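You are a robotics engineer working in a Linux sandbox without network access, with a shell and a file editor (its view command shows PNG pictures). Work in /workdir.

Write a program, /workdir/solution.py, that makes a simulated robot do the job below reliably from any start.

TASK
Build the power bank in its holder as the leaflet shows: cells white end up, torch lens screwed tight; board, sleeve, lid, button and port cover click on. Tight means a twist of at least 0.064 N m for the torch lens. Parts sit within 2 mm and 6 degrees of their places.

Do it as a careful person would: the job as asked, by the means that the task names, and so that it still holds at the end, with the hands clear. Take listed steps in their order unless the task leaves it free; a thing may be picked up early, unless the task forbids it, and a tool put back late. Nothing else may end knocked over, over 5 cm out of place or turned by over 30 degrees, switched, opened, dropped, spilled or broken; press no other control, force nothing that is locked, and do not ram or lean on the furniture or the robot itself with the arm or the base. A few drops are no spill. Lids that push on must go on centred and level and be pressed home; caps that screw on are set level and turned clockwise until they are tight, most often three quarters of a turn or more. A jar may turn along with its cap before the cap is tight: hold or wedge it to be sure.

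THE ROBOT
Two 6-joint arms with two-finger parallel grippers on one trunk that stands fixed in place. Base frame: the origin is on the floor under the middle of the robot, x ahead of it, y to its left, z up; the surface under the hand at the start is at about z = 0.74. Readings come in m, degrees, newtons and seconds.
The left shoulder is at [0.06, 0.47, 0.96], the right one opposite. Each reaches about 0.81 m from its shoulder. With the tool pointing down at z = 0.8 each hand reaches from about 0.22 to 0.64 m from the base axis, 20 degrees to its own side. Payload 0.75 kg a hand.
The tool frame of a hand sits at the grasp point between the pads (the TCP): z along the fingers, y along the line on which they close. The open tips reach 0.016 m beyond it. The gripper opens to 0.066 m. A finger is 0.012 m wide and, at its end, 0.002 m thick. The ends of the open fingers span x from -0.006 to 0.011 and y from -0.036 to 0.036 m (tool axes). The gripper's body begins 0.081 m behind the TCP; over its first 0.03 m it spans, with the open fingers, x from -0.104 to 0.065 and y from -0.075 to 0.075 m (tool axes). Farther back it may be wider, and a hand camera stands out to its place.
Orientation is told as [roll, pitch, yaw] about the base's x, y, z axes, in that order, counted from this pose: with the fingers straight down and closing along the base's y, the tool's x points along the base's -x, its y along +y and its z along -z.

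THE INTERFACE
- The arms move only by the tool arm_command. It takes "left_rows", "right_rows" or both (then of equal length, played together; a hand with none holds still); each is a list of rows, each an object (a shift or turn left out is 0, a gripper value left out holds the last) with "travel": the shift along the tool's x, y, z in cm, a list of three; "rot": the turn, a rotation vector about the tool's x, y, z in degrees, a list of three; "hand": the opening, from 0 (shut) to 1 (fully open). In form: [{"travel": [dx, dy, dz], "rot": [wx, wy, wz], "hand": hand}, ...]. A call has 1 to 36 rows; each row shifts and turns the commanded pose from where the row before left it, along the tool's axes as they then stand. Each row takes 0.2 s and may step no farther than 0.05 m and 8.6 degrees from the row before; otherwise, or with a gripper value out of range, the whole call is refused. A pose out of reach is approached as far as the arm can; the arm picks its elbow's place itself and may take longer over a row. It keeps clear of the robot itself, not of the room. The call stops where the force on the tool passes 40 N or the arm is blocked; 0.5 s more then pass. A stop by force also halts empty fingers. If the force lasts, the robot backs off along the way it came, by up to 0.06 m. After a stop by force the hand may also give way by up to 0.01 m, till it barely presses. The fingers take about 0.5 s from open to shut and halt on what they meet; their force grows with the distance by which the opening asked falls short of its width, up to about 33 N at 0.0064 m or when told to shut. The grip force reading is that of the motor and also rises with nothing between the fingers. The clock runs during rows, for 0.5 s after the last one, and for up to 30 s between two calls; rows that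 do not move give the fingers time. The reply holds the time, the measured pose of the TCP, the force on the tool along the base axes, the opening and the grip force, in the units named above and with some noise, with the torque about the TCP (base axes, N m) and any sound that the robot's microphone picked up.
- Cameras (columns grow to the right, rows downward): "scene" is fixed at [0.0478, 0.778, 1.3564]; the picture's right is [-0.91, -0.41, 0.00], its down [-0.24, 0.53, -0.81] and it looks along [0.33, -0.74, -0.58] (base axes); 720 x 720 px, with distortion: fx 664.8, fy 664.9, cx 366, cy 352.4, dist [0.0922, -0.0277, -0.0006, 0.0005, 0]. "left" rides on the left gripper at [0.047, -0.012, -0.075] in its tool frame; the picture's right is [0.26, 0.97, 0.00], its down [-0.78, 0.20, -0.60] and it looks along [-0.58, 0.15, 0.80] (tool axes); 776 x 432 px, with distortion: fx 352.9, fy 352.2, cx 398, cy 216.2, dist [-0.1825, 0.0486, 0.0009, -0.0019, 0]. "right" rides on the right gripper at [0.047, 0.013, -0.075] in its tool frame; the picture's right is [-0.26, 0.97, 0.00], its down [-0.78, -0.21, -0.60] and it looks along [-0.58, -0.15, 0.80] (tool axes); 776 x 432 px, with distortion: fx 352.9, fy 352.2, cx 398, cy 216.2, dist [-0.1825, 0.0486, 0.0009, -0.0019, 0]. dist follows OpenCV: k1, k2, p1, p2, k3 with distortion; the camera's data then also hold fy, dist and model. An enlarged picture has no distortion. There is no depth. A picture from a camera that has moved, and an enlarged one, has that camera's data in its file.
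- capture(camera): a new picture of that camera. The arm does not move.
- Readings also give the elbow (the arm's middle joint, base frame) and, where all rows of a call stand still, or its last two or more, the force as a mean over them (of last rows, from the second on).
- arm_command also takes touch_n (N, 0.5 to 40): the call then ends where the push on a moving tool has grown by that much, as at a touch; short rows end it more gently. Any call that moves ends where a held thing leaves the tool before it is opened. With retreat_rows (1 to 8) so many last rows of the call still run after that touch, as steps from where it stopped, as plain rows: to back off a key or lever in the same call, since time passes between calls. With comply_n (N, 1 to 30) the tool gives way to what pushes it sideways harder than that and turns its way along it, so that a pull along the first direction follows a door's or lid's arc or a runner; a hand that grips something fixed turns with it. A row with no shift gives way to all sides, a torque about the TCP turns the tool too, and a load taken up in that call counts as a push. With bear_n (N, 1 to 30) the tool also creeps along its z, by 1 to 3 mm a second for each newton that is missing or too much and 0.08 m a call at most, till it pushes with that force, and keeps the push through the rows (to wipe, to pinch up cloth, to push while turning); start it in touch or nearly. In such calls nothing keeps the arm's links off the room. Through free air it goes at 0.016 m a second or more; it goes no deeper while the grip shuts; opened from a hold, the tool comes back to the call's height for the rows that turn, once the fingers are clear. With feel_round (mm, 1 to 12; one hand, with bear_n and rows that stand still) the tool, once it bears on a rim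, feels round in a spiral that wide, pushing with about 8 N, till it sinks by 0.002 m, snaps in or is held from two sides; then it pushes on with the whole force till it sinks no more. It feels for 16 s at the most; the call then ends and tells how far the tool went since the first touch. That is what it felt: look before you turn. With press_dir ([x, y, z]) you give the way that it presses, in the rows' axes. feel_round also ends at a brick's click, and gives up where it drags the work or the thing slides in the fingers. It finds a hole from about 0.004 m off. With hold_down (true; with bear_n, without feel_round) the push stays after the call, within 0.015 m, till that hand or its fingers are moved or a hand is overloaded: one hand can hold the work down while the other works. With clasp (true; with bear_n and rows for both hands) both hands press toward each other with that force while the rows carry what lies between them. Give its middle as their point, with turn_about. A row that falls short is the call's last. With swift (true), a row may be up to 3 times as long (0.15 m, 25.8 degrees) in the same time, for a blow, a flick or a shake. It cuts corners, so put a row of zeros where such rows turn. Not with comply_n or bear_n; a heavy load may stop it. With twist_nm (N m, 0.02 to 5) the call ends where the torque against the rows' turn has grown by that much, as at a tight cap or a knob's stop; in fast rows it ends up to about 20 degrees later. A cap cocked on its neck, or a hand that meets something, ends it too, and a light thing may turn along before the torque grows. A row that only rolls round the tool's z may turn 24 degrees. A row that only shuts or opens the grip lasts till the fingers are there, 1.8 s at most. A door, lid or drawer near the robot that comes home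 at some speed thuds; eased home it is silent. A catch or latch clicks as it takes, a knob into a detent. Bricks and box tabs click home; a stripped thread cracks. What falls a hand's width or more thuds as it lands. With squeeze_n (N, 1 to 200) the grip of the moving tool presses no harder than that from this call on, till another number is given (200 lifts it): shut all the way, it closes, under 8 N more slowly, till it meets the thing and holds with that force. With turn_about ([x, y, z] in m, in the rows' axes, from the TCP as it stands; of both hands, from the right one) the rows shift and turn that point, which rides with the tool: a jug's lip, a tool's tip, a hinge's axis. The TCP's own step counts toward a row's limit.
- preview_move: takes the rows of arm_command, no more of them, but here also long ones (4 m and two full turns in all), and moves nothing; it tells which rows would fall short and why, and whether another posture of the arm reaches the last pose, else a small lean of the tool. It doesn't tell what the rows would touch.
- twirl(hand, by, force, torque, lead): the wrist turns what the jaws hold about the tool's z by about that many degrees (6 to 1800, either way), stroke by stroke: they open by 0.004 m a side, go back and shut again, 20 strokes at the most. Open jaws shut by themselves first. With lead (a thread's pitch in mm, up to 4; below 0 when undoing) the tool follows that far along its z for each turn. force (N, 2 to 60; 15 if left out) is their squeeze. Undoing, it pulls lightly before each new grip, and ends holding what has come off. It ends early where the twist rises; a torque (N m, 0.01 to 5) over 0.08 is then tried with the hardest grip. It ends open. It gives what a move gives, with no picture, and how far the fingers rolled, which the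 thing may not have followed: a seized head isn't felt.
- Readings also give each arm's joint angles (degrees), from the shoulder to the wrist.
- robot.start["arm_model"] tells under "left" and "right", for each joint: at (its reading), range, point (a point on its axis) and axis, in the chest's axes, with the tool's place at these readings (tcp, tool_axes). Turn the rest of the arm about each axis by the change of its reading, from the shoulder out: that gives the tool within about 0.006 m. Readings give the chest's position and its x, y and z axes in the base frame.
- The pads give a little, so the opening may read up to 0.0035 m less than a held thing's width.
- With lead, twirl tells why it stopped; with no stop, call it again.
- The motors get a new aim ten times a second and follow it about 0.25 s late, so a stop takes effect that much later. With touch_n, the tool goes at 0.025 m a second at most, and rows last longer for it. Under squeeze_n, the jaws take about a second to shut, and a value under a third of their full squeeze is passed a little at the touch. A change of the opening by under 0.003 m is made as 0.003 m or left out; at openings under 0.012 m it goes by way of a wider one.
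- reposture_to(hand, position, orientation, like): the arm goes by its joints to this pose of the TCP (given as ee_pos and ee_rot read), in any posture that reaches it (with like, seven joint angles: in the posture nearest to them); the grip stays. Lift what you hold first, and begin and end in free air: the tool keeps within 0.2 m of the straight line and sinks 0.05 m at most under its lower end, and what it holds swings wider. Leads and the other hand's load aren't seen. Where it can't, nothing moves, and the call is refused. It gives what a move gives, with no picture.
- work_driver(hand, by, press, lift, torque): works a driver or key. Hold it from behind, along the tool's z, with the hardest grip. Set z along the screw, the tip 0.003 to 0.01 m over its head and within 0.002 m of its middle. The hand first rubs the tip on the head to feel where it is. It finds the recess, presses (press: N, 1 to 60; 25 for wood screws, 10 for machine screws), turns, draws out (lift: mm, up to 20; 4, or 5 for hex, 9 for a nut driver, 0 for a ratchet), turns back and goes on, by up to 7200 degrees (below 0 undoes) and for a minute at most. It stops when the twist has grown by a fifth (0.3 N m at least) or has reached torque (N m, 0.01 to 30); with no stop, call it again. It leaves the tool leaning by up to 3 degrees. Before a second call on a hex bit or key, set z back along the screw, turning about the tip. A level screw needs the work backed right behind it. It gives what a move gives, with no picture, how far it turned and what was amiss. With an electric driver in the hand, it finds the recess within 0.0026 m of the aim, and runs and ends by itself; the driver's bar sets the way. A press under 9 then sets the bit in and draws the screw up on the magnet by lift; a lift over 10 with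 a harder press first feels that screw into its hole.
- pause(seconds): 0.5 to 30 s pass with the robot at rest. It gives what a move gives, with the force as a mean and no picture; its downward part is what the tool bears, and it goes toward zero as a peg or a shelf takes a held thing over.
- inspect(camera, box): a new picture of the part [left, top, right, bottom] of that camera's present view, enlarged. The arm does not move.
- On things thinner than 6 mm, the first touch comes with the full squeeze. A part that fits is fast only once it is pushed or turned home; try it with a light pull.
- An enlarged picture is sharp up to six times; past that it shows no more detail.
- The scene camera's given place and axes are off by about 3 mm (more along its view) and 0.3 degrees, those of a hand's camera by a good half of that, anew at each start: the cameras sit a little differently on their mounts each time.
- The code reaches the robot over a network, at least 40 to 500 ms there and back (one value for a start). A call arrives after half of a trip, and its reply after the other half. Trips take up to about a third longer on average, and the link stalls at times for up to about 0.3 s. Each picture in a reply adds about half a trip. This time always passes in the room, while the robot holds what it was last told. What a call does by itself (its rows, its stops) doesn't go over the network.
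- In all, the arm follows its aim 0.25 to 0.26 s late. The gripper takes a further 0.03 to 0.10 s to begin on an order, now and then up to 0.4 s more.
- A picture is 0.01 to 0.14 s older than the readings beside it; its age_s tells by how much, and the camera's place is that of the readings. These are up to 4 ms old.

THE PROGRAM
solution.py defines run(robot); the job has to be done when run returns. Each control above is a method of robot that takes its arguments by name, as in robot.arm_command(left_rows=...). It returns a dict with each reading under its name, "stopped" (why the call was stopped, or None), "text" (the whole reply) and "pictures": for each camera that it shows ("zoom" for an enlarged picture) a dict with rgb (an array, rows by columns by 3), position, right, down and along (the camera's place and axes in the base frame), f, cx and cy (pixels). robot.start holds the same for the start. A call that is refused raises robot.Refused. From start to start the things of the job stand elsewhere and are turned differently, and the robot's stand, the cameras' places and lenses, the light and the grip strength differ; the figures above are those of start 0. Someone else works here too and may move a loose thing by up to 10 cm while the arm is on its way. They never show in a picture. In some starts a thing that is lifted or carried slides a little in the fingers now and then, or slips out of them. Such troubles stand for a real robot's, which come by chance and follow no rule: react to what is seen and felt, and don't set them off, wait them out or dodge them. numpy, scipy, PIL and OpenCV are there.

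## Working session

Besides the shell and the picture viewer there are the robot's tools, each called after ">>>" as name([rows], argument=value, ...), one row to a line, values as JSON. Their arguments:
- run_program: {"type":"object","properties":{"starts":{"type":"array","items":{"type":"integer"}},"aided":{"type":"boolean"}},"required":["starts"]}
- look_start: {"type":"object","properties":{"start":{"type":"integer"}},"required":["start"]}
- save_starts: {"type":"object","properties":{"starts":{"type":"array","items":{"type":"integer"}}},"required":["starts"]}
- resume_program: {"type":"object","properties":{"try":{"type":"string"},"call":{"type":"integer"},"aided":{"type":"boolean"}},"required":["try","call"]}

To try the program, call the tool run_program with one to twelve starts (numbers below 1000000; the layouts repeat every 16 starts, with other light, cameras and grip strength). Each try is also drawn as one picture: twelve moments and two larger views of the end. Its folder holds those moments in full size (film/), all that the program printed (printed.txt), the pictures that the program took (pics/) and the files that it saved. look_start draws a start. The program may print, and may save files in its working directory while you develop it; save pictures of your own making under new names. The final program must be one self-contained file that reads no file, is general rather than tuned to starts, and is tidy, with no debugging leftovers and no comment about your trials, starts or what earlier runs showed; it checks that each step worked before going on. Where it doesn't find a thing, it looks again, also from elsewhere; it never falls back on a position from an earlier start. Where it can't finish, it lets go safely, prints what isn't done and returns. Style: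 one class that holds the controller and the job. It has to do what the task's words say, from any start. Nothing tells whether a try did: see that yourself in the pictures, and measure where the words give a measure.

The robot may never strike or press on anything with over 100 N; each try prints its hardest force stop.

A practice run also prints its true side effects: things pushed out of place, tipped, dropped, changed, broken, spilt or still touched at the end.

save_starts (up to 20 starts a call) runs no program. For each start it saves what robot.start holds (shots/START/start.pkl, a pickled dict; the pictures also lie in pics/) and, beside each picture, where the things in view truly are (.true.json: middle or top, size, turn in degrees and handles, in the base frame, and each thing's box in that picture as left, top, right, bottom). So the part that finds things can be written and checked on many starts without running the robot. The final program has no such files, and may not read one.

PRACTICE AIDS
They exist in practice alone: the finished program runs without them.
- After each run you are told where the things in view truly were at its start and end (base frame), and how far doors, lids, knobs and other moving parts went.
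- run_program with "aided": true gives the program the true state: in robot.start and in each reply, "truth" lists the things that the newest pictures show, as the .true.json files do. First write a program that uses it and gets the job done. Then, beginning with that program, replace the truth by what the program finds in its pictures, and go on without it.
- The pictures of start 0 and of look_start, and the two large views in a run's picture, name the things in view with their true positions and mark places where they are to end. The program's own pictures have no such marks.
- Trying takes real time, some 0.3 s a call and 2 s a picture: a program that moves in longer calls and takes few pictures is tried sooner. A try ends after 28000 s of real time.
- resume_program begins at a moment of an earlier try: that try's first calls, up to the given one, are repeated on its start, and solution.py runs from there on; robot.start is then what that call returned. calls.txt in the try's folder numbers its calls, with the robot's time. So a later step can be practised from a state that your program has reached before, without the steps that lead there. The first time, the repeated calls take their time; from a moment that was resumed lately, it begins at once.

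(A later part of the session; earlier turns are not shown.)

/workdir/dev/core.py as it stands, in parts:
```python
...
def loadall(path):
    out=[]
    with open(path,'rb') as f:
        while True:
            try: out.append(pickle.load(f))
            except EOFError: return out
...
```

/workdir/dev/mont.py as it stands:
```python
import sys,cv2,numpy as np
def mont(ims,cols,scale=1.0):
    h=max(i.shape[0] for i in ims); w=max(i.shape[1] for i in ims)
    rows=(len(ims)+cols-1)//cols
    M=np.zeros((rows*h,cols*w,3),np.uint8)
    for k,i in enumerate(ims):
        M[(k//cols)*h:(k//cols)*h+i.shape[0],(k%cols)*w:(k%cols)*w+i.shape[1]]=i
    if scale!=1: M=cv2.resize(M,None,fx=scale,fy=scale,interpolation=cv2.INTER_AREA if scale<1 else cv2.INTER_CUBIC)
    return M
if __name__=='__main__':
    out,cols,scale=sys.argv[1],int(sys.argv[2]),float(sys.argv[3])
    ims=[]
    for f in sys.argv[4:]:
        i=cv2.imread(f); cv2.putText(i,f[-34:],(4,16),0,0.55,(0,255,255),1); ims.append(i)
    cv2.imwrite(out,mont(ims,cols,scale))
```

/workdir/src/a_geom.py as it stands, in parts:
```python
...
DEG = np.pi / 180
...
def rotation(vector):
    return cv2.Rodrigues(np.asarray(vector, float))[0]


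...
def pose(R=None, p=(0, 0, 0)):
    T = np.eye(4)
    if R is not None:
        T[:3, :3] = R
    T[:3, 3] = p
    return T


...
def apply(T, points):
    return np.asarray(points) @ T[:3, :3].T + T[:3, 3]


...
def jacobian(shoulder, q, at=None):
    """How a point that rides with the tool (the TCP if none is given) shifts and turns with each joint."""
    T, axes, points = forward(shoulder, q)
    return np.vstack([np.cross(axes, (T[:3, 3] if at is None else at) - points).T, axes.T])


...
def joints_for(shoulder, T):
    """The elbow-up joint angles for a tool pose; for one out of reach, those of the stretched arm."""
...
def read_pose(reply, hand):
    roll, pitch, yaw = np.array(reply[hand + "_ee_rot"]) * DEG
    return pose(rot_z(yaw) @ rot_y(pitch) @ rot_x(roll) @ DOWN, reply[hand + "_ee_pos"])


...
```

```bash
cd /workdir; sed -n 260,500p src/f_main.py; cat dev/harness.py dev/x3.py dev/x4.py
```

```text
        """How far each joint trails its aim, beyond its steady sag."""
        return joints_for(arm.shoulder, arm.aim) - self.joints(arm) - arm.sag

    def follow(self, arm, path, opening=None, free=True, **options):
        """Moves the tool along true poses, leading each joint by what its friction holds it back."""
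        q, lag, aims = self.joints(arm), np.clip(self.lag(arm), -FRICTION_LAG, FRICTION_LAG), []
        for T in path:
            step = self.joints_at(arm, T) - q
            q, lag = q + step, np.clip(lag + 8 * step, -FRICTION_LAG, FRICTION_LAG)
            aims.append(forward(arm.shoulder, q + lag + arm.sag)[0])
        stopped = self.send(arm, aims + aims[-1:], opening, **options)
        if free and not stopped:
            arm.sag += 0.6 * (self.lag(arm) - lag) * (np.abs(lag) > 0.9 * FRICTION_LAG)
        return stopped

    def slide(self, arm, goal, step=0.012, **options):
        return self.follow(arm, between(self.tool(arm), goal, step, 5 * DEG), **options)

    def miss(self, arm, goal, point):
        """The twist from the tool to its goal, told about a point in the tool's axes."""
        return difference(goal @ pose(None, point), self.tool(arm) @ pose(None, point))

    def nudge(self, arm, miss, scale, point, free=True):
        """Moves those joints that best make up for a miss, given how unsurely each answers."""
        q, lag = self.joints(arm), self.lag(arm)
        J = jacobian(arm.shoulder, q, apply(self.reading(arm), point)) / scale[:, None]
        choices = []
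        for joints in JOINT_SETS:
            step = np.zeros(6)
            step[joints] = np.linalg.lstsq(J[:, joints], miss / scale, rcond=None)[0]
            lead = np.sign(step) * np.maximum(0, 0.9 * FRICTION_LAG - np.sign(step) * lag)
            doubt = (step != 0) * (0.07 * DEG + 0.15 * np.abs(lead))
            choices.append((np.sum((miss / scale - J @ step) ** 2) + np.sum((J * doubt) ** 2), step + lead))
        change = min(choices, key=lambda choice: choice[0])[1]
        if change[1] == 0:
            change[1] = np.clip(-arm.sag[1] - lag[1], -0.5 * FRICTION_LAG[1], 0.5 * FRICTION_LAG[1]) * (lag[1] > -0.3 * FRICTION_LAG[1])
        self.send(arm, [forward(arm.shoulder, q + lag + arm.sag + change)[0]] * 2)
        if free:
            moved, lag = self.joints(arm) - q, self.lag(arm)
            driven = (np.abs(moved) > 0.1 * DEG) & (moved * change > 0)
            arm.sag += 0.6 * (lag - np.where(driven, np.sign(moved) * FRICTION_LAG, np.clip(lag, -FRICTION_LAG, FRICTION_LAG)))

    def steer(self, arm, goal, slack, point=TIP_MIDDLE, tries=6):
        """Nudges the tool till it is at its goal within the slack (mm level, mm up, degrees tilt, degrees turn)."""
        scale = slack_scale(slack)
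        for _ in range(tries):
            miss = self.miss(arm, goal, point)
            if np.abs(miss / scale).max() < 1:
                return True
            self.nudge(arm, miss, scale, point)
        return np.abs(self.miss(arm, goal, point) / scale).max() < 1

    def outline_points(self, arm, opening):
        points = [finger_points(opening), BODY_POINTS]
        if arm.held:
            points.append(apply(arm.held.in_hand, hull_points(arm.held.kind)))
        return np.vstack(points)

    def route(self, arm, goal):
        """A way to the goal that goes up, across above everything, and down."""
        start = self.tool(arm)
        points = self.outline_points(arm, FULL_OPENING)
        solids = self.solids([arm.held]) + self.fixtures
        best = (-np.inf, None)
        for rise in np.arange(0, 0.16, 0.02):
            for pull in (0, 0.05):
                ends = []
                for T in (start, goal):
                    height = max(start[2, 3], goal[2, 3], TABLE + 0.085 - (apply(T, points)[:, 2].min() - T[2, 3])) + rise
                    ends.append(drawn_in(arm.shoulder, shifted(T, (0, 0, height - T[2, 3])), EASY_REACH))
                a, b = (joints_for(arm.shoulder, T) for T in ends)
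                count = int(max(np.abs(b - a).sum() / (9 * DEG), np.linalg.norm(difference(*ends)[:3]) / 0.03)) + 1
                across = []
                for share in np.linspace(0, 1, count + 1):
                    place = (1 - share) * ends[0][:3, 3] + share * ends[1][:3, 3] - (pull * np.sin(np.pi * share), 0, 0)
                    across.append(drawn_in(arm.shoulder, pose(forward(arm.shoulder, a + share * (b - a))[0][:3, :3], place), EASY_REACH))
                swept = np.vstack([apply(T, points) for T in across])
                margin = min(clearance(swept, solids), swept[:, 2].min() - TABLE - 0.05)
                if margin > best[0] + 0.002:
                    best = (margin, across)
                if best[0] > 0.02:
                    break
            if best[0] > 0.02:
                break
        across = best[1]
        return between(start, across[0], 0.025, 8 * DEG) + across + across[-1:] + between(across[-1], goal, 0.02, 8 * DEG)

    def travel(self, arm, goal, opening=None):
        return self.follow(arm, self.route(arm, goal), opening)

    def park(self, arm):
        side = np.sign(arm.shoulder[1])
        rest = pose(rot_z(-side * 30 * DEG) @ DOWN, arm.shoulder + (0.26, -side * 0.06, 0.03))
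        if np.linalg.norm(difference(rest, self.tool(arm))[:3]) > 0.03:
            self.travel(arm, rest)

    def set_fingers(self, arm, opening, **options):
        return self.send(arm, [arm.aim] * 3, opening, **options)

    def vantage(self, arm, eye, target, heading):
        """The tool's pose at which the camera sees a target from a place, clear of the fingers."""
        sight = unit(np.subtract(target, eye))
        right = unit(np.cross(rot_z(heading)[:, 0], sight))
        camera = pose(np.c_[right, np.cross(sight, right), sight] @ rot_x(-CLEAR_SIGHT), eye)
        return camera @ inverse(arm.mount)

    # ------------------------------------------------------------ planning

    def stance_cost(self, arm, T, points, solids, rise):
        """What it costs to stand at T and rise from there; infinite where the arm can't or would touch something."""
        reach = max(stretch(arm.shoulder, T), stretch(arm.shoulder, shifted(T, rise * UP)))
        if reach > EASY_REACH:
            return np.inf
        q = joints_for(arm.shoulder, T)
        if (q < JOINT_LOW + 8 * DEG).any() or (q > JOINT_HIGH - 8 * DEG).any() or abs(q[3]) > 75 * DEG or q[4] < 15 * DEG:
            return np.inf
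        placed = apply(T, points)
        body = placed[-len(BODY_POINTS):]
        gaps = np.array([clearance(placed[:-len(BODY_POINTS)], solids) / 0.002,
                         min(clearance(body, solids), body[:, 2].min() - TABLE) / 0.008])
        if gaps.min() < 1:
            return np.inf
        return (max(reach - 0.56, 0) / 0.025) ** 2 + np.sum(2 / gaps ** 2) + 0.1 * q[5] ** 2

    def stance(self, arm, part, where, grip, rise, ignore=()):
        """The best of the part's symmetric poses for the tool, with its cost."""
        tools = np.array([where @ turn @ grip.pose for turn in symmetries(part.kind)])
        tools = tools[stretch(arm.shoulder, tools) < EASY_REACH]
        if not len(tools):
            return np.inf, None
        points = np.vstack([finger_points(min(grip.width + 0.008, FULL_OPENING)), BODY_POINTS])
        solids = self.solids([part, *ignore], where[:3, 3], 0.22) + self.fixtures
        costs = [self.stance_cost(arm, T, points, solids, rise) for T in tools]
        return min(costs), tools[np.argmin(costs)]

    def best_carry(self, arm, part, start, goal, rise, ignore=(), limit=np.inf):
        """The cheapest grip with which one arm takes the part from one pose to another."""
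        best = Record(cost=limit, arm=None)
        for grip in grips_of(part.kind):
            if grip.cost >= best.cost:
                break
            there, place = self.stance(arm, part, goal, grip, rise, ignore)
            if grip.cost + there < best.cost:
                here, pick = self.stance(arm, part, start, grip, 0.04)
                if grip.cost + there + here < best.cost:
                    best = Record(cost=grip.cost + there + here, arm=arm, grip=grip, pick=pick, place=place)
        return best

    # ------------------------------------------------------------ handling

    def attach(self, arm, part, grip):
        part.in_hand = inverse(self.tool(arm)) @ part.pose
        part.in_hand[1, 3] = 0
        arm.held, arm.grip = part, grip
        self.forget(part.slot, spread_of((1.5, 1, 1.5), (1.5, 3, 2)))

    def detach(self, arm, spread):
        part = arm.held
        part.pose, part.in_hand, arm.held = self.tool(arm) @ part.in_hand, None, None
        self.forget(part.slot, spread)

    def pick(self, part, carry):
        arm, grip = carry.arm, carry.grip
        for other in self.arms:
            if other is not arm:
                self.park(other)
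        hold = inverse(part.pose) @ carry.pick
        opening = min(grip.width + 0.01, FULL_OPENING)
        self.travel(arm, shifted(part.pose @ hold, 0.04 * UP), opening)
        self.look(arm)
        if KINDS[part.kind].turns == ROUND:
            hold = inverse(part.pose) @ pose(carry.pick[:3, :3], apply(part.pose, hold[:3, 3]))
        self.slide(arm, shifted(part.pose @ hold, 0.006 * UP))
        self.steer(arm, part.pose @ hold, (1.4, 1.1, 1.3, 1.8))
        self.set_fingers(arm, 0)
        self.attach(arm, part, grip)
        self.slide(arm, shifted(self.tool(arm), 0.04 * UP))
        self.look(arm)

    def tool_for(self, arm, goal, like):
        """The tool's pose that puts the held part at its goal, in the symmetric way that is most like a given pose."""
        tools = [goal @ turn @ inverse(arm.held.in_hand) for turn in symmetries(arm.held.kind)]
        best = min(tools, key=lambda T: np.linalg.norm(difference(T, like)[3:]))
        if KINDS[arm.held.kind].turns == ROUND:
            best = goal @ flat_pose(0, 0, 0, difference(like, best)[5]) @ inverse(goal) @ best
        return best

    def height(self, arm, goal):
        """How far the held part stands above its goal."""
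        return (self.tool(arm) @ arm.held.in_hand)[2, 3] - goal[2, 3]

    def wiggle(self, arm, T, size, turn=0.0):
        """Circles the tool round a pose."""
        path = [nudged(T, np.r_[size * np.cos(a), size * np.sin(a), 0, 0, 0, turn * np.sin(2 * a)]) for a in np.arange(10) * np.pi / 4]
        self.follow(arm, path + [T], free=False)

    def seat(self, arm, goal, like, depth, leave, slack):
        """Works the held part into a place of the given depth, till only so much is left to go."""
        def above(height):
            return self.tool_for(arm, shifted(goal, height * UP), like)

        self.travel(arm, above(depth + 0.02))
        self.look(arm)
        for attempt in range(4):
            self.slide(arm, above(depth + 0.005))
            self.look(arm)
            self.steer(arm, above(depth + 0.002), slack, arm.held.in_hand[:3, 3], tries=10)
            self.slide(arm, above(depth - 0.0035), 0.002, free=False)
            for size in (0.0007, 0.0013, 0.002):
                if self.height(arm, goal) < depth - 0.0017:
                    break
                self.wiggle(arm, above(depth - 0.003), size, slack[3] * DEG)
            if self.height(arm, goal) < depth - 0.0017:
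                break
        else:
            return False
        self.slide(arm, above(leave), 0.002, free=False)
        return True

    def release(self, arm, goal):
        part = arm.held
        self.set_fingers(arm, min(arm.grip.width + 0.007, FULL_OPENING))
        self.detach(arm, spread_of((0.7, 0.7, 3), (1.5, 1, 1)))
        part.pose = min((goal @ turn for turn in symmetries(part.kind)), key=lambda T: np.linalg.norm(difference(T, part.pose)[3:]))
        self.slide(arm, shifted(self.tool(arm), 0.035 * UP))
        self.look(arm)


def run(robot):
    Builder(robot).build()

import pickle,time,os,json,functools
np.set_printoptions(suppress=True,precision=2,linewidth=200)
U6=np.r_[[1000]*3,[1/DEG]*3]
NAMES={'blue contact plate':'blue','deep cell frame':'deep','round cell':'cell','shallow cell frame':'shallow','red contact plate':'red','charger board':'board','power bank sleeve':'sleeve','power bank lid':'lid'}
LOG=[None]
def say(*a):
    if LOG[0] is None: LOG[0]=open('log.txt','w')
    print(*a,file=LOG[0],flush=True)
def fmt(v): return '['+' '.join('%.1f'%x for x in v)+']'
def fp(T): return fmt(np.r_[T[:3,3]*1000,rotation_vector(T[:3,:3]@rot_z(-yaw_of(T)))[:2]/DEG,yaw_of(T)/DEG])
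class Proxy:
    def __init__(s,robot,n=0): s.r=robot; s.start=robot.start; s.n=n; s.Refused=robot.Refused; s.tape=open('tape.pkl','wb'); s.keep('start',{},robot.start)
    def keep(s,name,kw,r):
        r=dict(r); r['pictures']={k:{a:b for a,b in p.items() if a!='rgb'} for k,p in r.get('pictures',{}).items()}
        pickle.dump((s.n,name,kw,r),s.tape); s.tape.flush()
    def __getattr__(s,name):
        def call(**kw):
            r=getattr(s.r,name)(**kw); s.n+=1; s.keep(name,kw,r)
            extra=[l for l in r.get('text','').split('\n') if l and not l.startswith(('left_','right_','chest','t:','left joints','right joints','stops so far'))]
            if extra and name not in('capture','inspect'): say('   !',s.n,extra)
            return r
        return call
def cpu(): return time.process_time()
class Traced(Builder):
    VERBOSE=False
    def t(s): return '%d %.0fs'%(s.robot.n,s.reply['t'])
    def look(s,arm,*a,**k):
        c=cpu(); v=super().look(arm,*a,**k)
        say(s.t(),'look',arm.name,' '.join('%s%s:%d/%.2f/%.0f'%(t.kind,'' if t.seen.good else '?',t.seen.count,t.seen.share,t.seen.surprise) for t in s.things if t.seen and t.seen.count>25 and (not t.seen.good or t is arm.held or t.seen.surprise>12)),'hand'+fmt(difference(inverse(arm.held.in_hand),arm.held.in_hand0)*U6) if arm.held else '')
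        s.snap(arm,v); return v
    def snap(s,arm,v):
        with open('views.pkl','ab') as f: pickle.dump((s.robot.n,arm.name,v.pose,s.reply[arm.name+'_width'],nudged(arm.mount,arm.error[MOUNT]),[(t.kind,t.pose,t.seen and t.seen.good,t is arm.held) for t in s.things]),f)
    def attach(s,arm,part,*a):
        super().attach(arm,part,*a); part.in_hand0=inverse(part.in_hand); say(s.t(),'attach',part.kind,'width %.1f'%(s.reply[arm.name+'_width']*1000),s.reply[arm.name+'_gripper_force'])
    def steer(s,arm,goal,slack,point=TIP_MIDDLE,**k):
        s.watch=(goal,point); n=s.robot.n; r=super().steer(arm,goal,slack,point,**k); s.watch=None; say(s.t(),'steer',s.robot.n-n,fmt(s.miss(arm,goal,point)*U6)); return r
    watch=None
    def send(s,arm,*a,**k):
        r=super().send(arm,*a,**k)
        if s.watch is not None and s.VERBOSE: say('     ',s.robot.n,fmt(s.miss(arm,*s.watch)*U6),'lag',fmt(s.lag(arm)/DEG*10),'F',fmt(s.reply[arm.name+'_ft_force']))
        return r
    tgt=None
    def seat(s,arm,goal,*a,**k):
        s.tgt=goal; r=super().seat(arm,goal,*a,**k); s.tgt=None; say(s.t(),'seat ->',r); return r
    def follow(s,arm,*a,**k):
        r=super().follow(arm,*a,**k)
        if s.tgt is not None and arm.held: say('    f',s.robot.n,fp(inverse(s.tgt)@arm.held.pose),'F',fmt(s.reply[arm.name+'_ft_force']))
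        return r
    def checkpoint(s,name):
        d={k:v for k,v in s.__dict__.items() if k not in('robot','reply')}
        pickle.dump((s.robot.n,d,{k:v for k,v in s.reply.items() if k!='pictures'}),open('ck_%s.pkl'%name,'wb')); say(s.t(),'CHECKPOINT',name,s.robot.n)
    @classmethod
    def resume(cls,robot,path):
        n,d,reply=pickle.load(open(path,'rb')); s=cls.__new__(cls); s.__dict__.update(d); s.robot=Proxy(robot,n); s.reply=reply
        for t in s.things: t.shape=SHAPES[t.kind]
        for a in s.arms:
            if not hasattr(a,'sag'): a.sag=np.zeros(6)
        return s
    def report(s):
        for a in s.arms: say(a.name,'err',fmt(a.error[JOINTS]/DEG),fmt(a.error[BASE]*U6),fmt(a.error[DRIFT]*U6),fmt(a.error[MOUNT]*U6),'sd mount',fmt(np.sqrt(np.diag(s.spread))[a.slot[MOUNT]]*U6))

def put(s,part,arm,spot):
    c=s.best_carry(arm,part,part.pose,spot,0.03); say('carry',part.kind,c.cost,c.grip.lean/DEG,fp(c.place))
    s.pick(part,c); s.tgt=spot
    s.travel(arm,s.tool_for(arm,shifted(spot,0.015*UP),c.place)); s.look(arm)
    s.slide(arm,s.tool_for(arm,shifted(spot,-0.002*UP),c.place),0.003,free=False); s.tgt=None
    s.release(arm,arm.held.pose); say('put',fp(part.pose))
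def run(robot):
    s=Traced.resume(robot,'/workdir/runs/017_start1/ck_cells.pkl')
    H=s.all_of('holder')[0]; arm=s.arms[0]; D=s.all_of('deep')[0]
    cells=sorted([c for c in s.all_of('cell') if np.linalg.norm(c.pose[:2,3]-H.pose[:2,3])>0.06],key=lambda c:c.pose[1,3])
    for part,(x,y) in zip(cells,sorted(hole_places(),key=lambda p:-p[0]*np.cos(yaw_of(inverse(H.pose)@D.pose)))[5:]):
        goal=lambda: D.pose@pose(None,(x*MM,y*MM,0.5*MM))
        c=s.best_carry(arm,part,part.pose,shifted(goal(),0.011*UP),0.03); say('carry',c.cost,c.grip.lean/DEG,fp(c.place))
        s.pick(part,c)
        if not s.seat(arm,goal(),c.place,0.0235,0.012,(0.5,1.2,1.0,10)): break
        s.release(arm,goal()); say('rel',fp(inverse(goal())@part.pose))
    s.checkpoint('cells')
    part=s.all_of('shallow')[0]
    put(s,part,s.arms[1],flat_pose(0.38,0.075,0.74,-90*DEG)); s.checkpoint('shallow_put')
    goal=lambda: H.pose@pose(None,(0,0,68*MM))
    c=s.best_carry(arm,part,part.pose,goal(),0.03); say('carry',c.cost,c.grip.lean/DEG,fp(c.place))
    s.pick(part,c)
    if s.seat(arm,goal(),c.place,0.0075,-0.002,(0.45,1,0.6,0.3)):
        s.look(arm); s.release(arm,goal()); say('rel',fp(inverse(H.pose)@part.pose))
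    s.checkpoint('shallow')

def run(robot):
    s=Traced(Proxy(robot))
    for arm in s.arms: s.park(arm)
    for arm in s.arms[::-1]:
        side=np.sign(arm.shoulder[1])
        for k,x in enumerate(np.arange(0.26,0.75,0.08)):
            eye=(0.27+0.35*(x-0.26),side*(0.22+0.04*(-1)**k),1.06)
            T=s.vantage(arm,eye,(x,side*0.22,TABLE),0); say(fp(T),T[:3,2],stretch(arm.shoulder,T))
            s.slide(arm,T,0.03,opening=0); s.look(arm)
        s.park(arm)
```

View /workdir/start0/pics/000_scene.png

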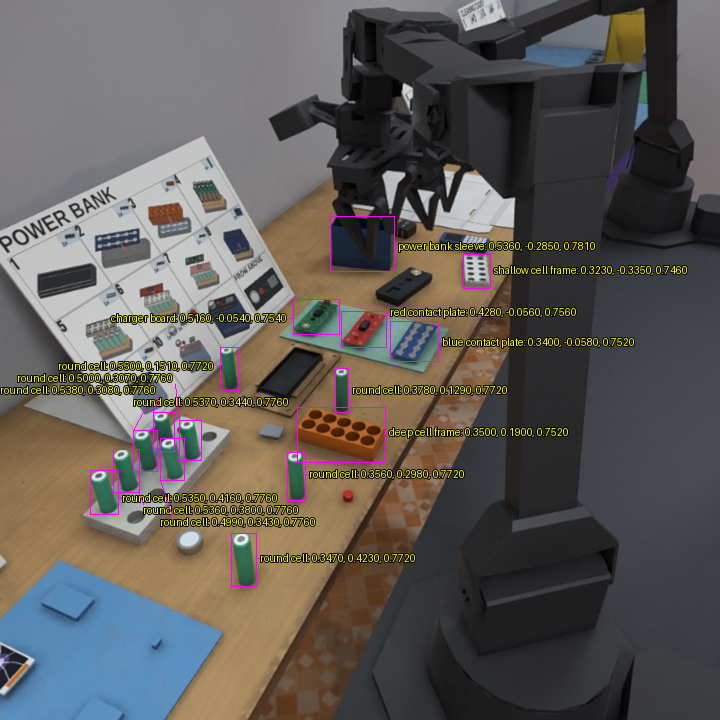

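```bash
cd /workdir; ls dev/v | head -50; ls runs/002_start0 runs/003_start1 runs/017_start1 runs/002_start0/pics | head -80; cat dev/offline.py dev/show.py dev/core.py dev/dry.py
```

```text
a.png
b.png
c.png
cal19.pkl
det_16.pkl
det_18.pkl
det_19.pkl
det_20.pkl
det_21.pkl
det_23.pkl
det_24.pkl
det_26.pkl
det_27.pkl
det_29.pkl
t2.pkl
t3.pkl
t5.pkl
t7.pkl
runs/002_start0:
calls.txt
film
film.png
pics
printed.txt
solution.py

runs/002_start0/pics:
000_left.json
000_left.png
000_right.json
000_right.png
000_scene.json
000_scene.png
001_zoom.json
001_zoom.png
002_zoom.json
002_zoom.png
003_zoom.json
003_zoom.png
004_zoom.json
004_zoom.png
005_zoom.json
005_zoom.png
006_zoom.json
006_zoom.png
007_zoom.json
007_zoom.png
008_zoom.json
008_zoom.png

runs/003_start1:
calls.txt
film
film.png
pics
printed.txt
solution.py

runs/017_start1:
calls.txt
ck_cells.pkl
ck_deep.pkl
film
film.png
log.txt
pics
printed.txt
solution.py
tape.pkl
views.pkl
import sys; sys.path.insert(0,'/workdir/dev')
from core import *
NAMES={'blue contact plate':'blue','deep cell frame':'deep','round cell':'cell','shallow cell frame':'shallow','red contact plate':'red','charger board':'board','power bank sleeve':'sleeve','power bank lid':'lid'}
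def truth(start):
    T=[]
    for f in glob.glob('/workdir/shots/%d/pics/*.true.json'%(start%16)):
        d=json.load(open(f)); d=d['things'] if isinstance(d,dict) and 'things' in d else d
        for t in d:
            if t['name'] in NAMES and not any(np.linalg.norm(np.array(t['centre'])-u['centre'])<0.003 for u in T): T.append(t)
    return [(NAMES[t['name']],flat_pose(*t['centre'][:2],t['foot_top_z'][0],t['yaw']*DEG)) for t in T]
class Tape:
    """plays back the pictures of a run"""
    Refused=ValueError
    def __init__(s,d):
        s.d=d; s.tape=loadall(d+'/tape.pkl'); s.start=s.tape[0][3]; s.V=views_of(d); s.n=0
    def seek(s,b,n):
        s.n=n; b.reply=[t[3] for t in s.tape if t[0]<n and t[1]!='capture'][-1]
        return [a for a in b.arms if a.name==s.V[n][1]][0]
    def capture(s,camera): return dict(pictures={camera:load_pic(s.V[s.n][0])})
import sys; sys.path.insert(0,'/workdir/dev')
from core import *
import argparse
ap=argparse.ArgumentParser(); ap.add_argument('run'); ap.add_argument('n',nargs='*',type=int); ap.add_argument('-s',type=float,default=1); ap.add_argument('-c',type=int,nargs=4); ap.add_argument('-k',type=int,default=2); ap.add_argument('-p',action='store_true'); ap.add_argument('-o',default='a')
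a=ap.parse_args(); V=views_of(a.run)
if not a.n: print(list(V)); sys.exit()
ims=[]
for n in a.n:
    n=min(V,key=lambda m:abs(m-n)); v,th=open_view(V[n]); ims.append(overlay(v,[] if a.p else th,a.s,a.c,'%d %s'%(n,v.name)))
save(mont(ims,min(a.k,len(ims))),'/workdir/dev/v/%s.png'%a.o)
import glob,os,sys,json,pickle
for _f in ['src/a_geom.py','src/b_shapes.py','dev/shapes2.py','src/c_vision.py','src/d_parts.py']+sorted(glob.glob('/workdir/src/e_*.py'))+['src/f_main.py']:
    _p=os.path.join('/workdir',_f); exec(compile(open(_p).read(),_p,'exec'))
sys.path.insert(0,'/workdir/dev')
from mont import mont
np.set_printoptions(suppress=True,precision=2,linewidth=200)
U6=np.r_[[1000]*3,[1/DEG]*3]
def fmt(v): return '['+' '.join('%.1f'%x for x in v)+']'
def fp(T): return fmt(np.r_[T[:3,3]*1000,rotation_vector(T[:3,:3]@rot_z(-yaw_of(T)))[:2]/DEG,yaw_of(T)/DEG])
def loadall(path):
    out=[]
    with open(path,'rb') as f:
        while True:
            try: out.append(pickle.load(f))
            except EOFError: return out
def rundir(r):
    c=sorted(glob.glob('/workdir/runs/%03d_*'%int(r))) if str(r).isdigit() else [r]
    return c[0]
def load_pic(png):
    p=json.load(open(png[:-4]+'.json')); p['rgb']=cv2.imread(png)[:,:,::-1].copy(); return p
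def views_of(r):
    """call number -> (view, things)"""
    d=rundir(r); tape=loadall(d+'/tape.pkl'); shots=[t for t in tape if t[1] in('capture','inspect')]
    pngs=[p for p in sorted(glob.glob(d+'/pics/*.png'),key=lambda p:int(os.path.basename(p).split('_')[0])) if not os.path.basename(p).startswith('000')]
    pngs=pngs[len(pngs)-len(shots):] if len(pngs)>=len(shots) else pngs
    file={t[0]:p for t,p in zip(shots,pngs)}
    out={}
    for n,name,P,w,mount,things in loadall(d+'/views.pkl'):
        if n in file: out[n]=(file[n],name,P,w,mount,things)
    return out
def open_view(rec):
    f,name,P,w,mount,things=rec
    v=make_view(load_pic(f),finger_screens(w,mount)); v.pose=P; v.name=name; v.width=w; v.mount=mount
    return v,[Record(kind=k,pose=T,shape=SHAPES[k],good=g,held=h) for k,T,g,h in things]
def overlay(v,things,scale=2,crop=None,label=''):
    im=np.clip(v.rgb,0,255).astype(np.uint8)[:,:,::-1]
    x0,y0,x1,y1=crop or (0,0,*v.size)
    im=cv2.resize(im[y0:y1,x0:x1],None,fx=scale,fy=scale,interpolation=cv2.INTER_CUBIC)
    for t in things:
        e=outline(v,t,[s for o in things if o is not t for s in placed_solids(o)])
        if e is None: continue
        col=(0,255,255) if getattr(t,'good',True) else (255,0,255)
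        for p in ((e.pixels-(x0,y0)+0.5)*scale-0.5): cv2.circle(im,(int(round(p[0])),int(round(p[1]))),0 if scale<1.5 else 1,col,-1)
    cv2.putText(im,label,(4,16),0,0.55,(0,255,0),1)
    return im
def save(im,path='/workdir/dev/v/a.png'):
    if os.path.exists(path): os.remove(path)
    cv2.imwrite(path,im)
# dry run of solution.py against an ideal robot with blank pictures, to catch slips of the pen
import sys,os,pickle,numpy as np
os.makedirs('/tmp/dry',exist_ok=True); os.chdir('/tmp/dry')
exec(open('/workdir/solution.py').read())
from scipy.spatial.transform import Rotation as Ro
class Dry:
    Refused=ValueError
    def __init__(s):
        s.start,_=pickle.load(open('/workdir/runs/007_start1/log.pkl','rb')); s.T={h:read_pose(s.start,h) for h in HANDS}; s.M={h:inverse(s.T[h])@camera_pose(s.start['pictures'][h]) for h in HANDS}; s.r=dict(s.start)
    def arm_command(s,**kw):
        for h in HANDS:
            for row in kw.get(h+'_rows',[]):
                assert np.linalg.norm(row['travel'])<5 and np.linalg.norm(row['rot'])<8.6
                s.T[h]=s.T[h]@pose(rotation(np.array(row['rot'])*DEG),np.array(row['travel'])/100); s.r['t']+=0.2
                if 'hand' in row: s.r[h+'_width']=row['hand']*0.066
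            s.r[h+'_ee_pos']=s.T[h][:3,3].copy(); s.r[h+'_ee_rot']=Ro.from_matrix(s.T[h][:3,:3]@DOWN).as_euler('xyz',degrees=True)
        s.r['t']+=0.5; s.r['text']=''; return dict(s.r)
    def capture(s,camera):
        C=s.T[camera]@s.M[camera]; p=dict(s.start['pictures'][camera]); p.update(position=C[:3,3],right=C[:3,0],down=C[:3,1],along=C[:3,2],rgb=p['rgb']*0)
        return dict(pictures={camera:p})
run(Dry())
```

```bash
cd /workdir; ls runs/004_start1/pics runs/005_start1/pics runs/006_start1/pics | grep png | tr '\n' ' '; cat runs/002_start0/calls.txt; cat runs/004_start1/calls.txt | cut -c1-150 | head -30
```

```text
000_left.png 000_right.png 000_scene.png 000_left.png 000_right.png 000_scene.png 065_left.png 000_left.png 000_right.png 000_scene.png 002_scene.png 004_left.png 006_left.png 009_left.png 011_left.png 013_left.png 016_left.png 018_left.png 020_left.png 023_left.png 025_left.png 028_left.png 030_left.png 032_left.png 034_left.png 035_zoom.png 036_zoom.png 1 0.1 s inspect
2 0.5 s inspect
3 0.8 s inspect
4 1.1 s inspect
5 1.4 s inspect
6 1.7 s inspect
7 2.1 s inspect
8 2.4 s inspectcat: runs/004_start1/calls.txt: No such file or directory
```

```bash
cd /workdir; python3 -c "
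import cv2,numpy as np
ims=[cv2.imread('runs/006_start1/pics/035_zoom.png'),cv2.imread('runs/006_start1/pics/036_zoom.png')]
print([i.shape for i in ims])
w=max(i.shape[1] for i in ims)
cv2.imwrite('dev/v/a.png',np.vstack([cv2.copyMakeBorder(i,0,0,0,w-i.shape[1],0) for i in ims]))
"
```

```text
[(436, 776, 3), (436, 776, 3)]
```

View /workdir/dev/v/a.png

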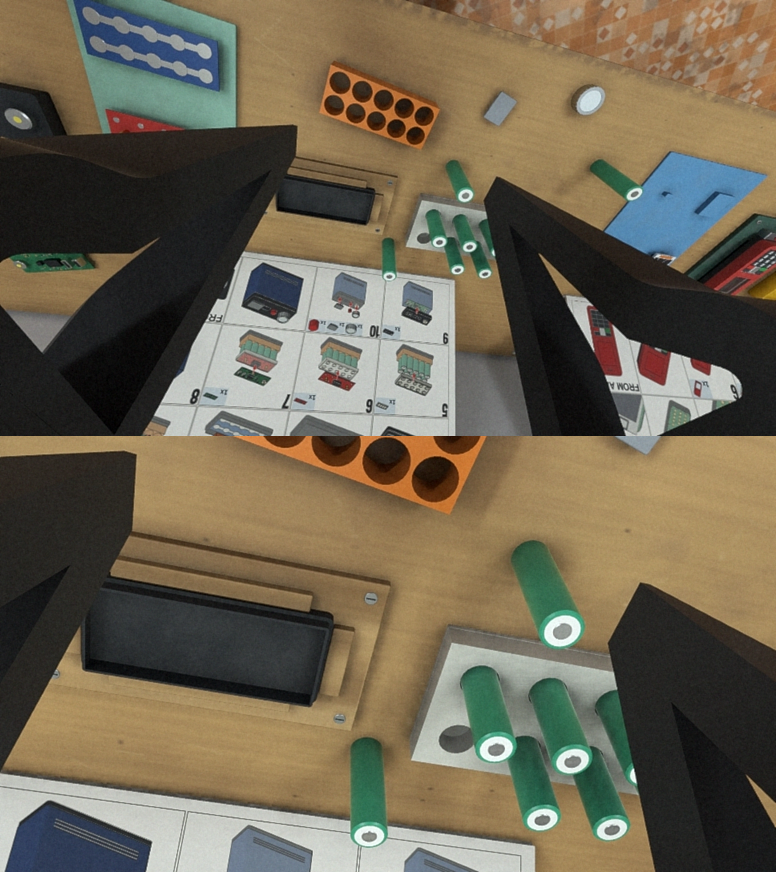

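```bash
cd /workdir; python3 -c "
import cv2,numpy as np
ims=[cv2.imread('runs/002_start0/pics/00%d_zoom.png'%k) for k in range(1,9)]
print([i.shape for i in ims])
ims=[cv2.resize(i,(300,300)) for i in ims]
cv2.imwrite('dev/v/a.png',np.vstack([np.hstack(ims[:4]),np.hstack(ims[4:])]))
"; cat dev/rect.py | head -30
```

```text
[(720, 720, 3), (720, 720, 3), (720, 720, 3), (720, 720, 3), (720, 720, 3), (720, 720, 3), (720, 720, 3), (720, 720, 3)]
import pickle,numpy as np,cv2,sys
sys.path.insert(0,'dev')
from mont import mont
def proj(p,P):
    R=np.array([p['right'],p['down'],p['along']]); X=(P-np.array(p['position']))@R.T
    x=X[...,0]/X[...,2]; y=X[...,1]/X[...,2]
    if 'dist' in p:
        k1,k2,p1,p2,k3=p['dist']; r=x*x+y*y; g=1+k1*r+k2*r*r+k3*r**3
        x,y=x*g+2*p1*x*y+p2*(r+2*x*x),y*g+p1*(r+2*y*y)+2*p2*x*y
    return np.stack([p['f']*x+p['cx'],p.get('fy',p['f'])*y+p['cy']],-1)
if __name__=='__main__':
  ims=[]
  for s in range(16):
    p=pickle.load(open(f'shots/{s}/start.pkl','rb'))['pictures']['scene']
    xs=np.arange(0.85,0.15,-0.002); ys=np.arange(0.6,-0.6,-0.002)
    X,Y=np.meshgrid(xs,ys,indexing='ij'); uv=proj(p,np.stack([X,Y,X*0+0.745],-1)).astype(np.float32)
    im=cv2.remap(p['rgb'][...,::-1].copy(),uv[...,0],uv[...,1],1)
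    for sy in (0.47,-0.47):
        for r,c in((0.59,(0,255,0)),(0.69,(0,0,255))): cv2.circle(im,(int((0.6-sy)/.002),int((0.85-0.06)/.002)),int(r/.002),c,1)
    for x in (0.3,0.4,0.5,0.6,0.7): cv2.putText(im,str(x),(0,int((0.85-x)/.002)),0,0.4,(255,255,255))
    cv2.putText(im,str(s),(30,20),0,0.7,(0,255,255),2)
    ims.append(im)
  cv2.imwrite('dev/v/a.png',mont(ims[:15],3,1.0))
```

View /workdir/dev/v/a.png

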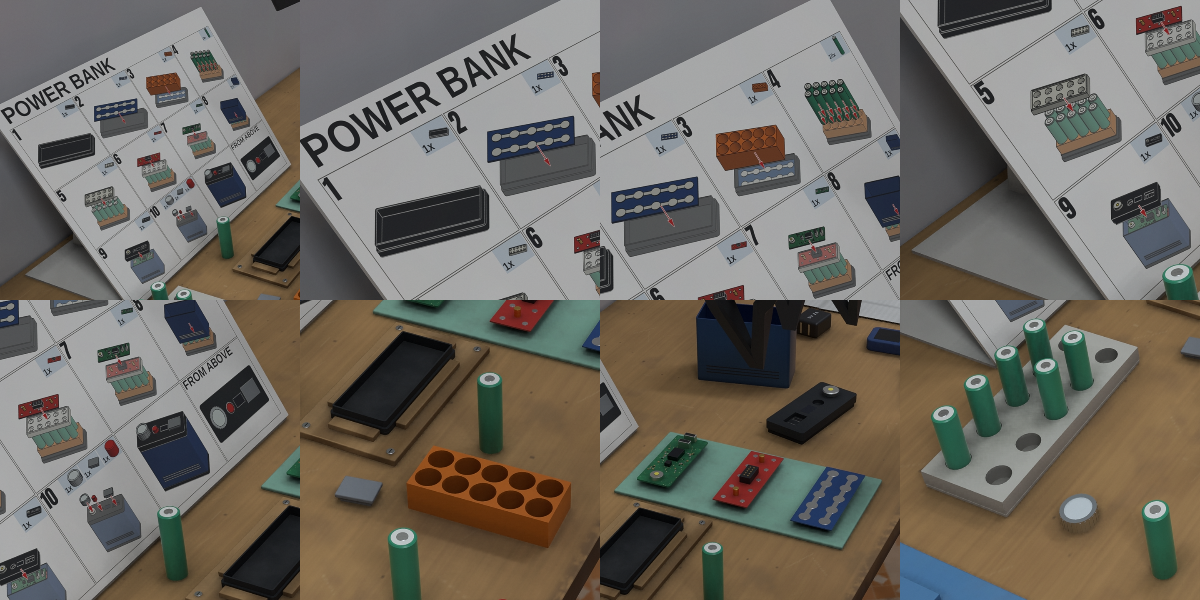

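```bash
cd /workdir; cat > dev/k1.py <<'E'
import sys; sys.path.insert(0,'/workdir/dev')
from core import *
for d,h in (('runs/016_start1','left'),('runs/019_start18','right'),('runs/019_start20','left'),('runs/019_start21','right')):
    tape=loadall(d+'/tape.pkl'); r0=tape[0][3]
    chest=pose(np.array(r0["chest axes"]).T,r0["chest position"]); sh=apply(chest,r0["arm_model"][h]["point"][1])
    aim=read_pose(r0,h); L=[];Tq=[]
    for n,name,kw,r in tape[1:]:
        if name!='arm_command' or h+'_rows' not in kw: continue
        for row in kw[h+'_rows']: aim=aim@pose(rotation(np.array(row['rot'])*DEG),np.array(row['travel'])/100)
        if r['stopped']: aim=read_pose(r,h); continue
        q=joints_for(sh,read_pose(r,h)); L.append(joints_for(sh,aim)-q)
        Tq.append(-jacobian(sh,q).T@np.r_[r[h+'_ft_force'],r[h+'_torque']])
    L=np.array(L);Tq=np.array(Tq); print(d,len(L))
    for j in range(6):
        A=np.c_[L[:,j],np.ones(len(L))]; c=np.linalg.lstsq(A,Tq[:,j],rcond=None)[0]
        print('  ',j,'K %.1f off %.3f res %.3f  sd %.3f'%(c[0],c[1],np.std(Tq[:,j]-A@c),np.std(Tq[:,j])))
E
python3 dev/k1.py
```

```text
runs/016_start1 22
   0 K 33.8 off 0.048 res 0.285  sd 0.292
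   1 K 30.1 off 0.383 res 0.390  sd 0.517
   2 K 74.6 off -0.262 res 0.522  sd 0.613
   3 K 2.0 off 0.034 res 0.084  sd 0.084
   4 K 48.7 off 0.347 res 0.408  sd 0.471
   5 K 0.0 off 0.005 res 0.021  sd 0.021
runs/019_start18 9
   0 K 1.1 off 0.051 res 0.204  sd 0.204
   1 K 2.6 off -0.063 res 0.294  sd 0.295
   2 K 104.8 off 0.564 res 0.330  sd 0.875
   3 K -1.7 off -0.007 res 0.112  sd 0.112
   4 K -57.8 off 0.214 res 0.431  sd 0.519
   5 K 0.3 off 0.005 res 0.015  sd 0.015
runs/019_start20 9
   0 K -1.2 off -0.015 res 0.305  sd 0.305
   1 K -10.1 off -0.030 res 0.394  sd 0.412
   2 K 117.1 off 0.826 res 0.550  sd 1.049
   3 K -0.4 off 0.025 res 0.074  sd 0.074
   4 K -164.7 off 0.603 res 0.431  sd 0.624
   5 K -0.8 off -0.018 res 0.015  sd 0.016
runs/019_start21 9
   0 K 23.3 off 0.014 res 0.173  sd 0.186
   1 K -2.3 off -0.181 res 0.284  sd 0.286
   2 K 103.4 off 0.572 res 0.438  sd 0.935
   3 K 0.9 off 0.032 res 0.097  sd 0.097
   4 K -68.8 off 0.329 res 0.281  sd 0.520
   5 K -1.2 off 0.009 res 0.014  sd 0.015
```

```bash
cd /workdir; ls runs/00[7-9]* runs/01[0-5]* | grep -v -E 'film|pics|solution|printed' | tr '\n' ' '; cat dev/bot.py | head -60; grep -l bear_n dev/e*.py; cat dev/e9.py | head -50
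```

```text
runs/007_start1: calls.txt log.pkl  runs/008_start1: calls.txt log.pkl  runs/008_start9: calls.txt log.pkl  runs/009_start1: calls.txt log.pkl  runs/010_start1: calls.txt  runs/011_start1: calls.txt  runs/012_start1: calls.txt log.pkl touch.txt  runs/013_start1: calls.txt log.pkl  runs/014_start1: calls.txt log.pkl  runs/015_start1: calls.txt log.pkl import pickle,time
SH={'left':np.array([0.06,0.47,0.96]),'right':np.array([0.06,-0.47,0.96])}
def rowto(A,B):
    D=inverse(A)@B
    return {'travel':[float(x) for x in D[:3,3]*100],'rot':[float(x) for x in rotation_vector(D[:3,:3])/DEG]}
class Bot:
    def __init__(s,robot):
        s.r=robot; s.last=robot.start; s.log=[]
        s.C={h:read_pose(robot.start,h) for h in HANDS}
        if 'left' in robot.start.get('pictures',{}): s.M={h:inverse(s.C[h])@camera_pose(robot.start['pictures'][h]) for h in HANDS}
    def play(s,h,Ts,hand=None,**kw):
        for i in range(0,len(Ts),36):
            rows=[]
            for T in Ts[i:i+36]:
                rows.append(rowto(s.C[h],T)); s.C[h]=T
            if hand is not None: rows[0]['hand']=hand
            s.last=s.r.arm_command(**{h+'_rows':rows},**kw)
            s.log.append(('move',h,s.C[h].copy(),{k:v for k,v in s.last.items() if k not in('pictures',)},Ts[i:i+36]))
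            if s.last['stopped']: print('STOP',s.last['stopped'])
        return s.last
    def goto(s,h,T,still=1,**kw): return s.play(h,between(s.C[h],T,0.04,8*DEG)+[T]*still,**kw)
    def jgo(s,h,T,still=2,**kw):
        a,b=joints_for(SH[h],s.C[h]),joints_for(SH[h],T)
        n=int(np.abs(b-a).sum()/(7*DEG)*max(1,0)+1)
        while True:
            Ts=[forward(SH[h],a+(b-a)*k/n)[0] for k in range(n+1)]
            D=np.array([difference(Ts[k+1],Ts[k]) for k in range(n)])
            if np.linalg.norm(D[:,:3],axis=1).max()<0.045 and np.linalg.norm(D[:,3:],axis=1).max()<8*DEG: break
            n+=1
        return s.play(h,Ts[1:]+[T]*still,**kw)
    def pic(s,cam,box=None,tag=None):
        r=s.r.capture(camera=cam) if box is None else s.r.inspect(camera=cam,box=box)
        p=list(r['pictures'].values())[0]; p['tag']=tag
        s.log.append(('pic',cam,box,p,{k:v for k,v in s.last.items() if k!='pictures'},r.get('truth'))); return p
    def save(s,name='log.pkl'): pickle.dump((s.r.start,s.log),open(name,'wb'))
    def viewpose(s,h,target,dist,yaw,lean):
        R=rot_z(yaw*DEG)@DOWN@rot_y(lean*DEG); Rc=R@s.M[h][:3,:3]
        return pose(Rc,np.array(target)-dist*Rc@unit([0,-0.15,1]))@inverse(s.M[h])
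def ok(h,T):
    q=joints_for(SH[h],T)
    return stretch(SH[h],T)<0.595 and (q>JOINT_LOW+0.1).all() and (q<JOINT_HIGH-0.1).all() and abs(q[3])<1.4 and q[4]>0.3
def tool(p,yaw=0,lean=0,roll=0): return pose(rot_z(yaw*DEG)@DOWN@rot_y(lean*DEG)@rot_x(roll*DEG),p)
dev/e6.py
def run(robot):
    b=Bot(robot); h='left'; sh=SH[h]
    T0=tool([0.40,0.14,0.90],0); b.jgo(h,T0,still=10); q0=joints_for(sh,T0)
    for k in range(6): b.play(h,[T0]*30)
    for j,st in ((0,0.04),(4,0.08),(2,0.08)):
      for mode in ('plain','roll'):
        for k in list(range(1,17))+list(range(15,-1,-1)):
            q=q0.copy(); q[j]+=k*st*DEG; T=forward(sh,q)[0]
            b.play(h,[T,T] if mode=='plain' else [T@pose(rot_z(2*DEG)),T]); b.log[-1]+=((j,mode,k*st),q0)
    b.save()
```

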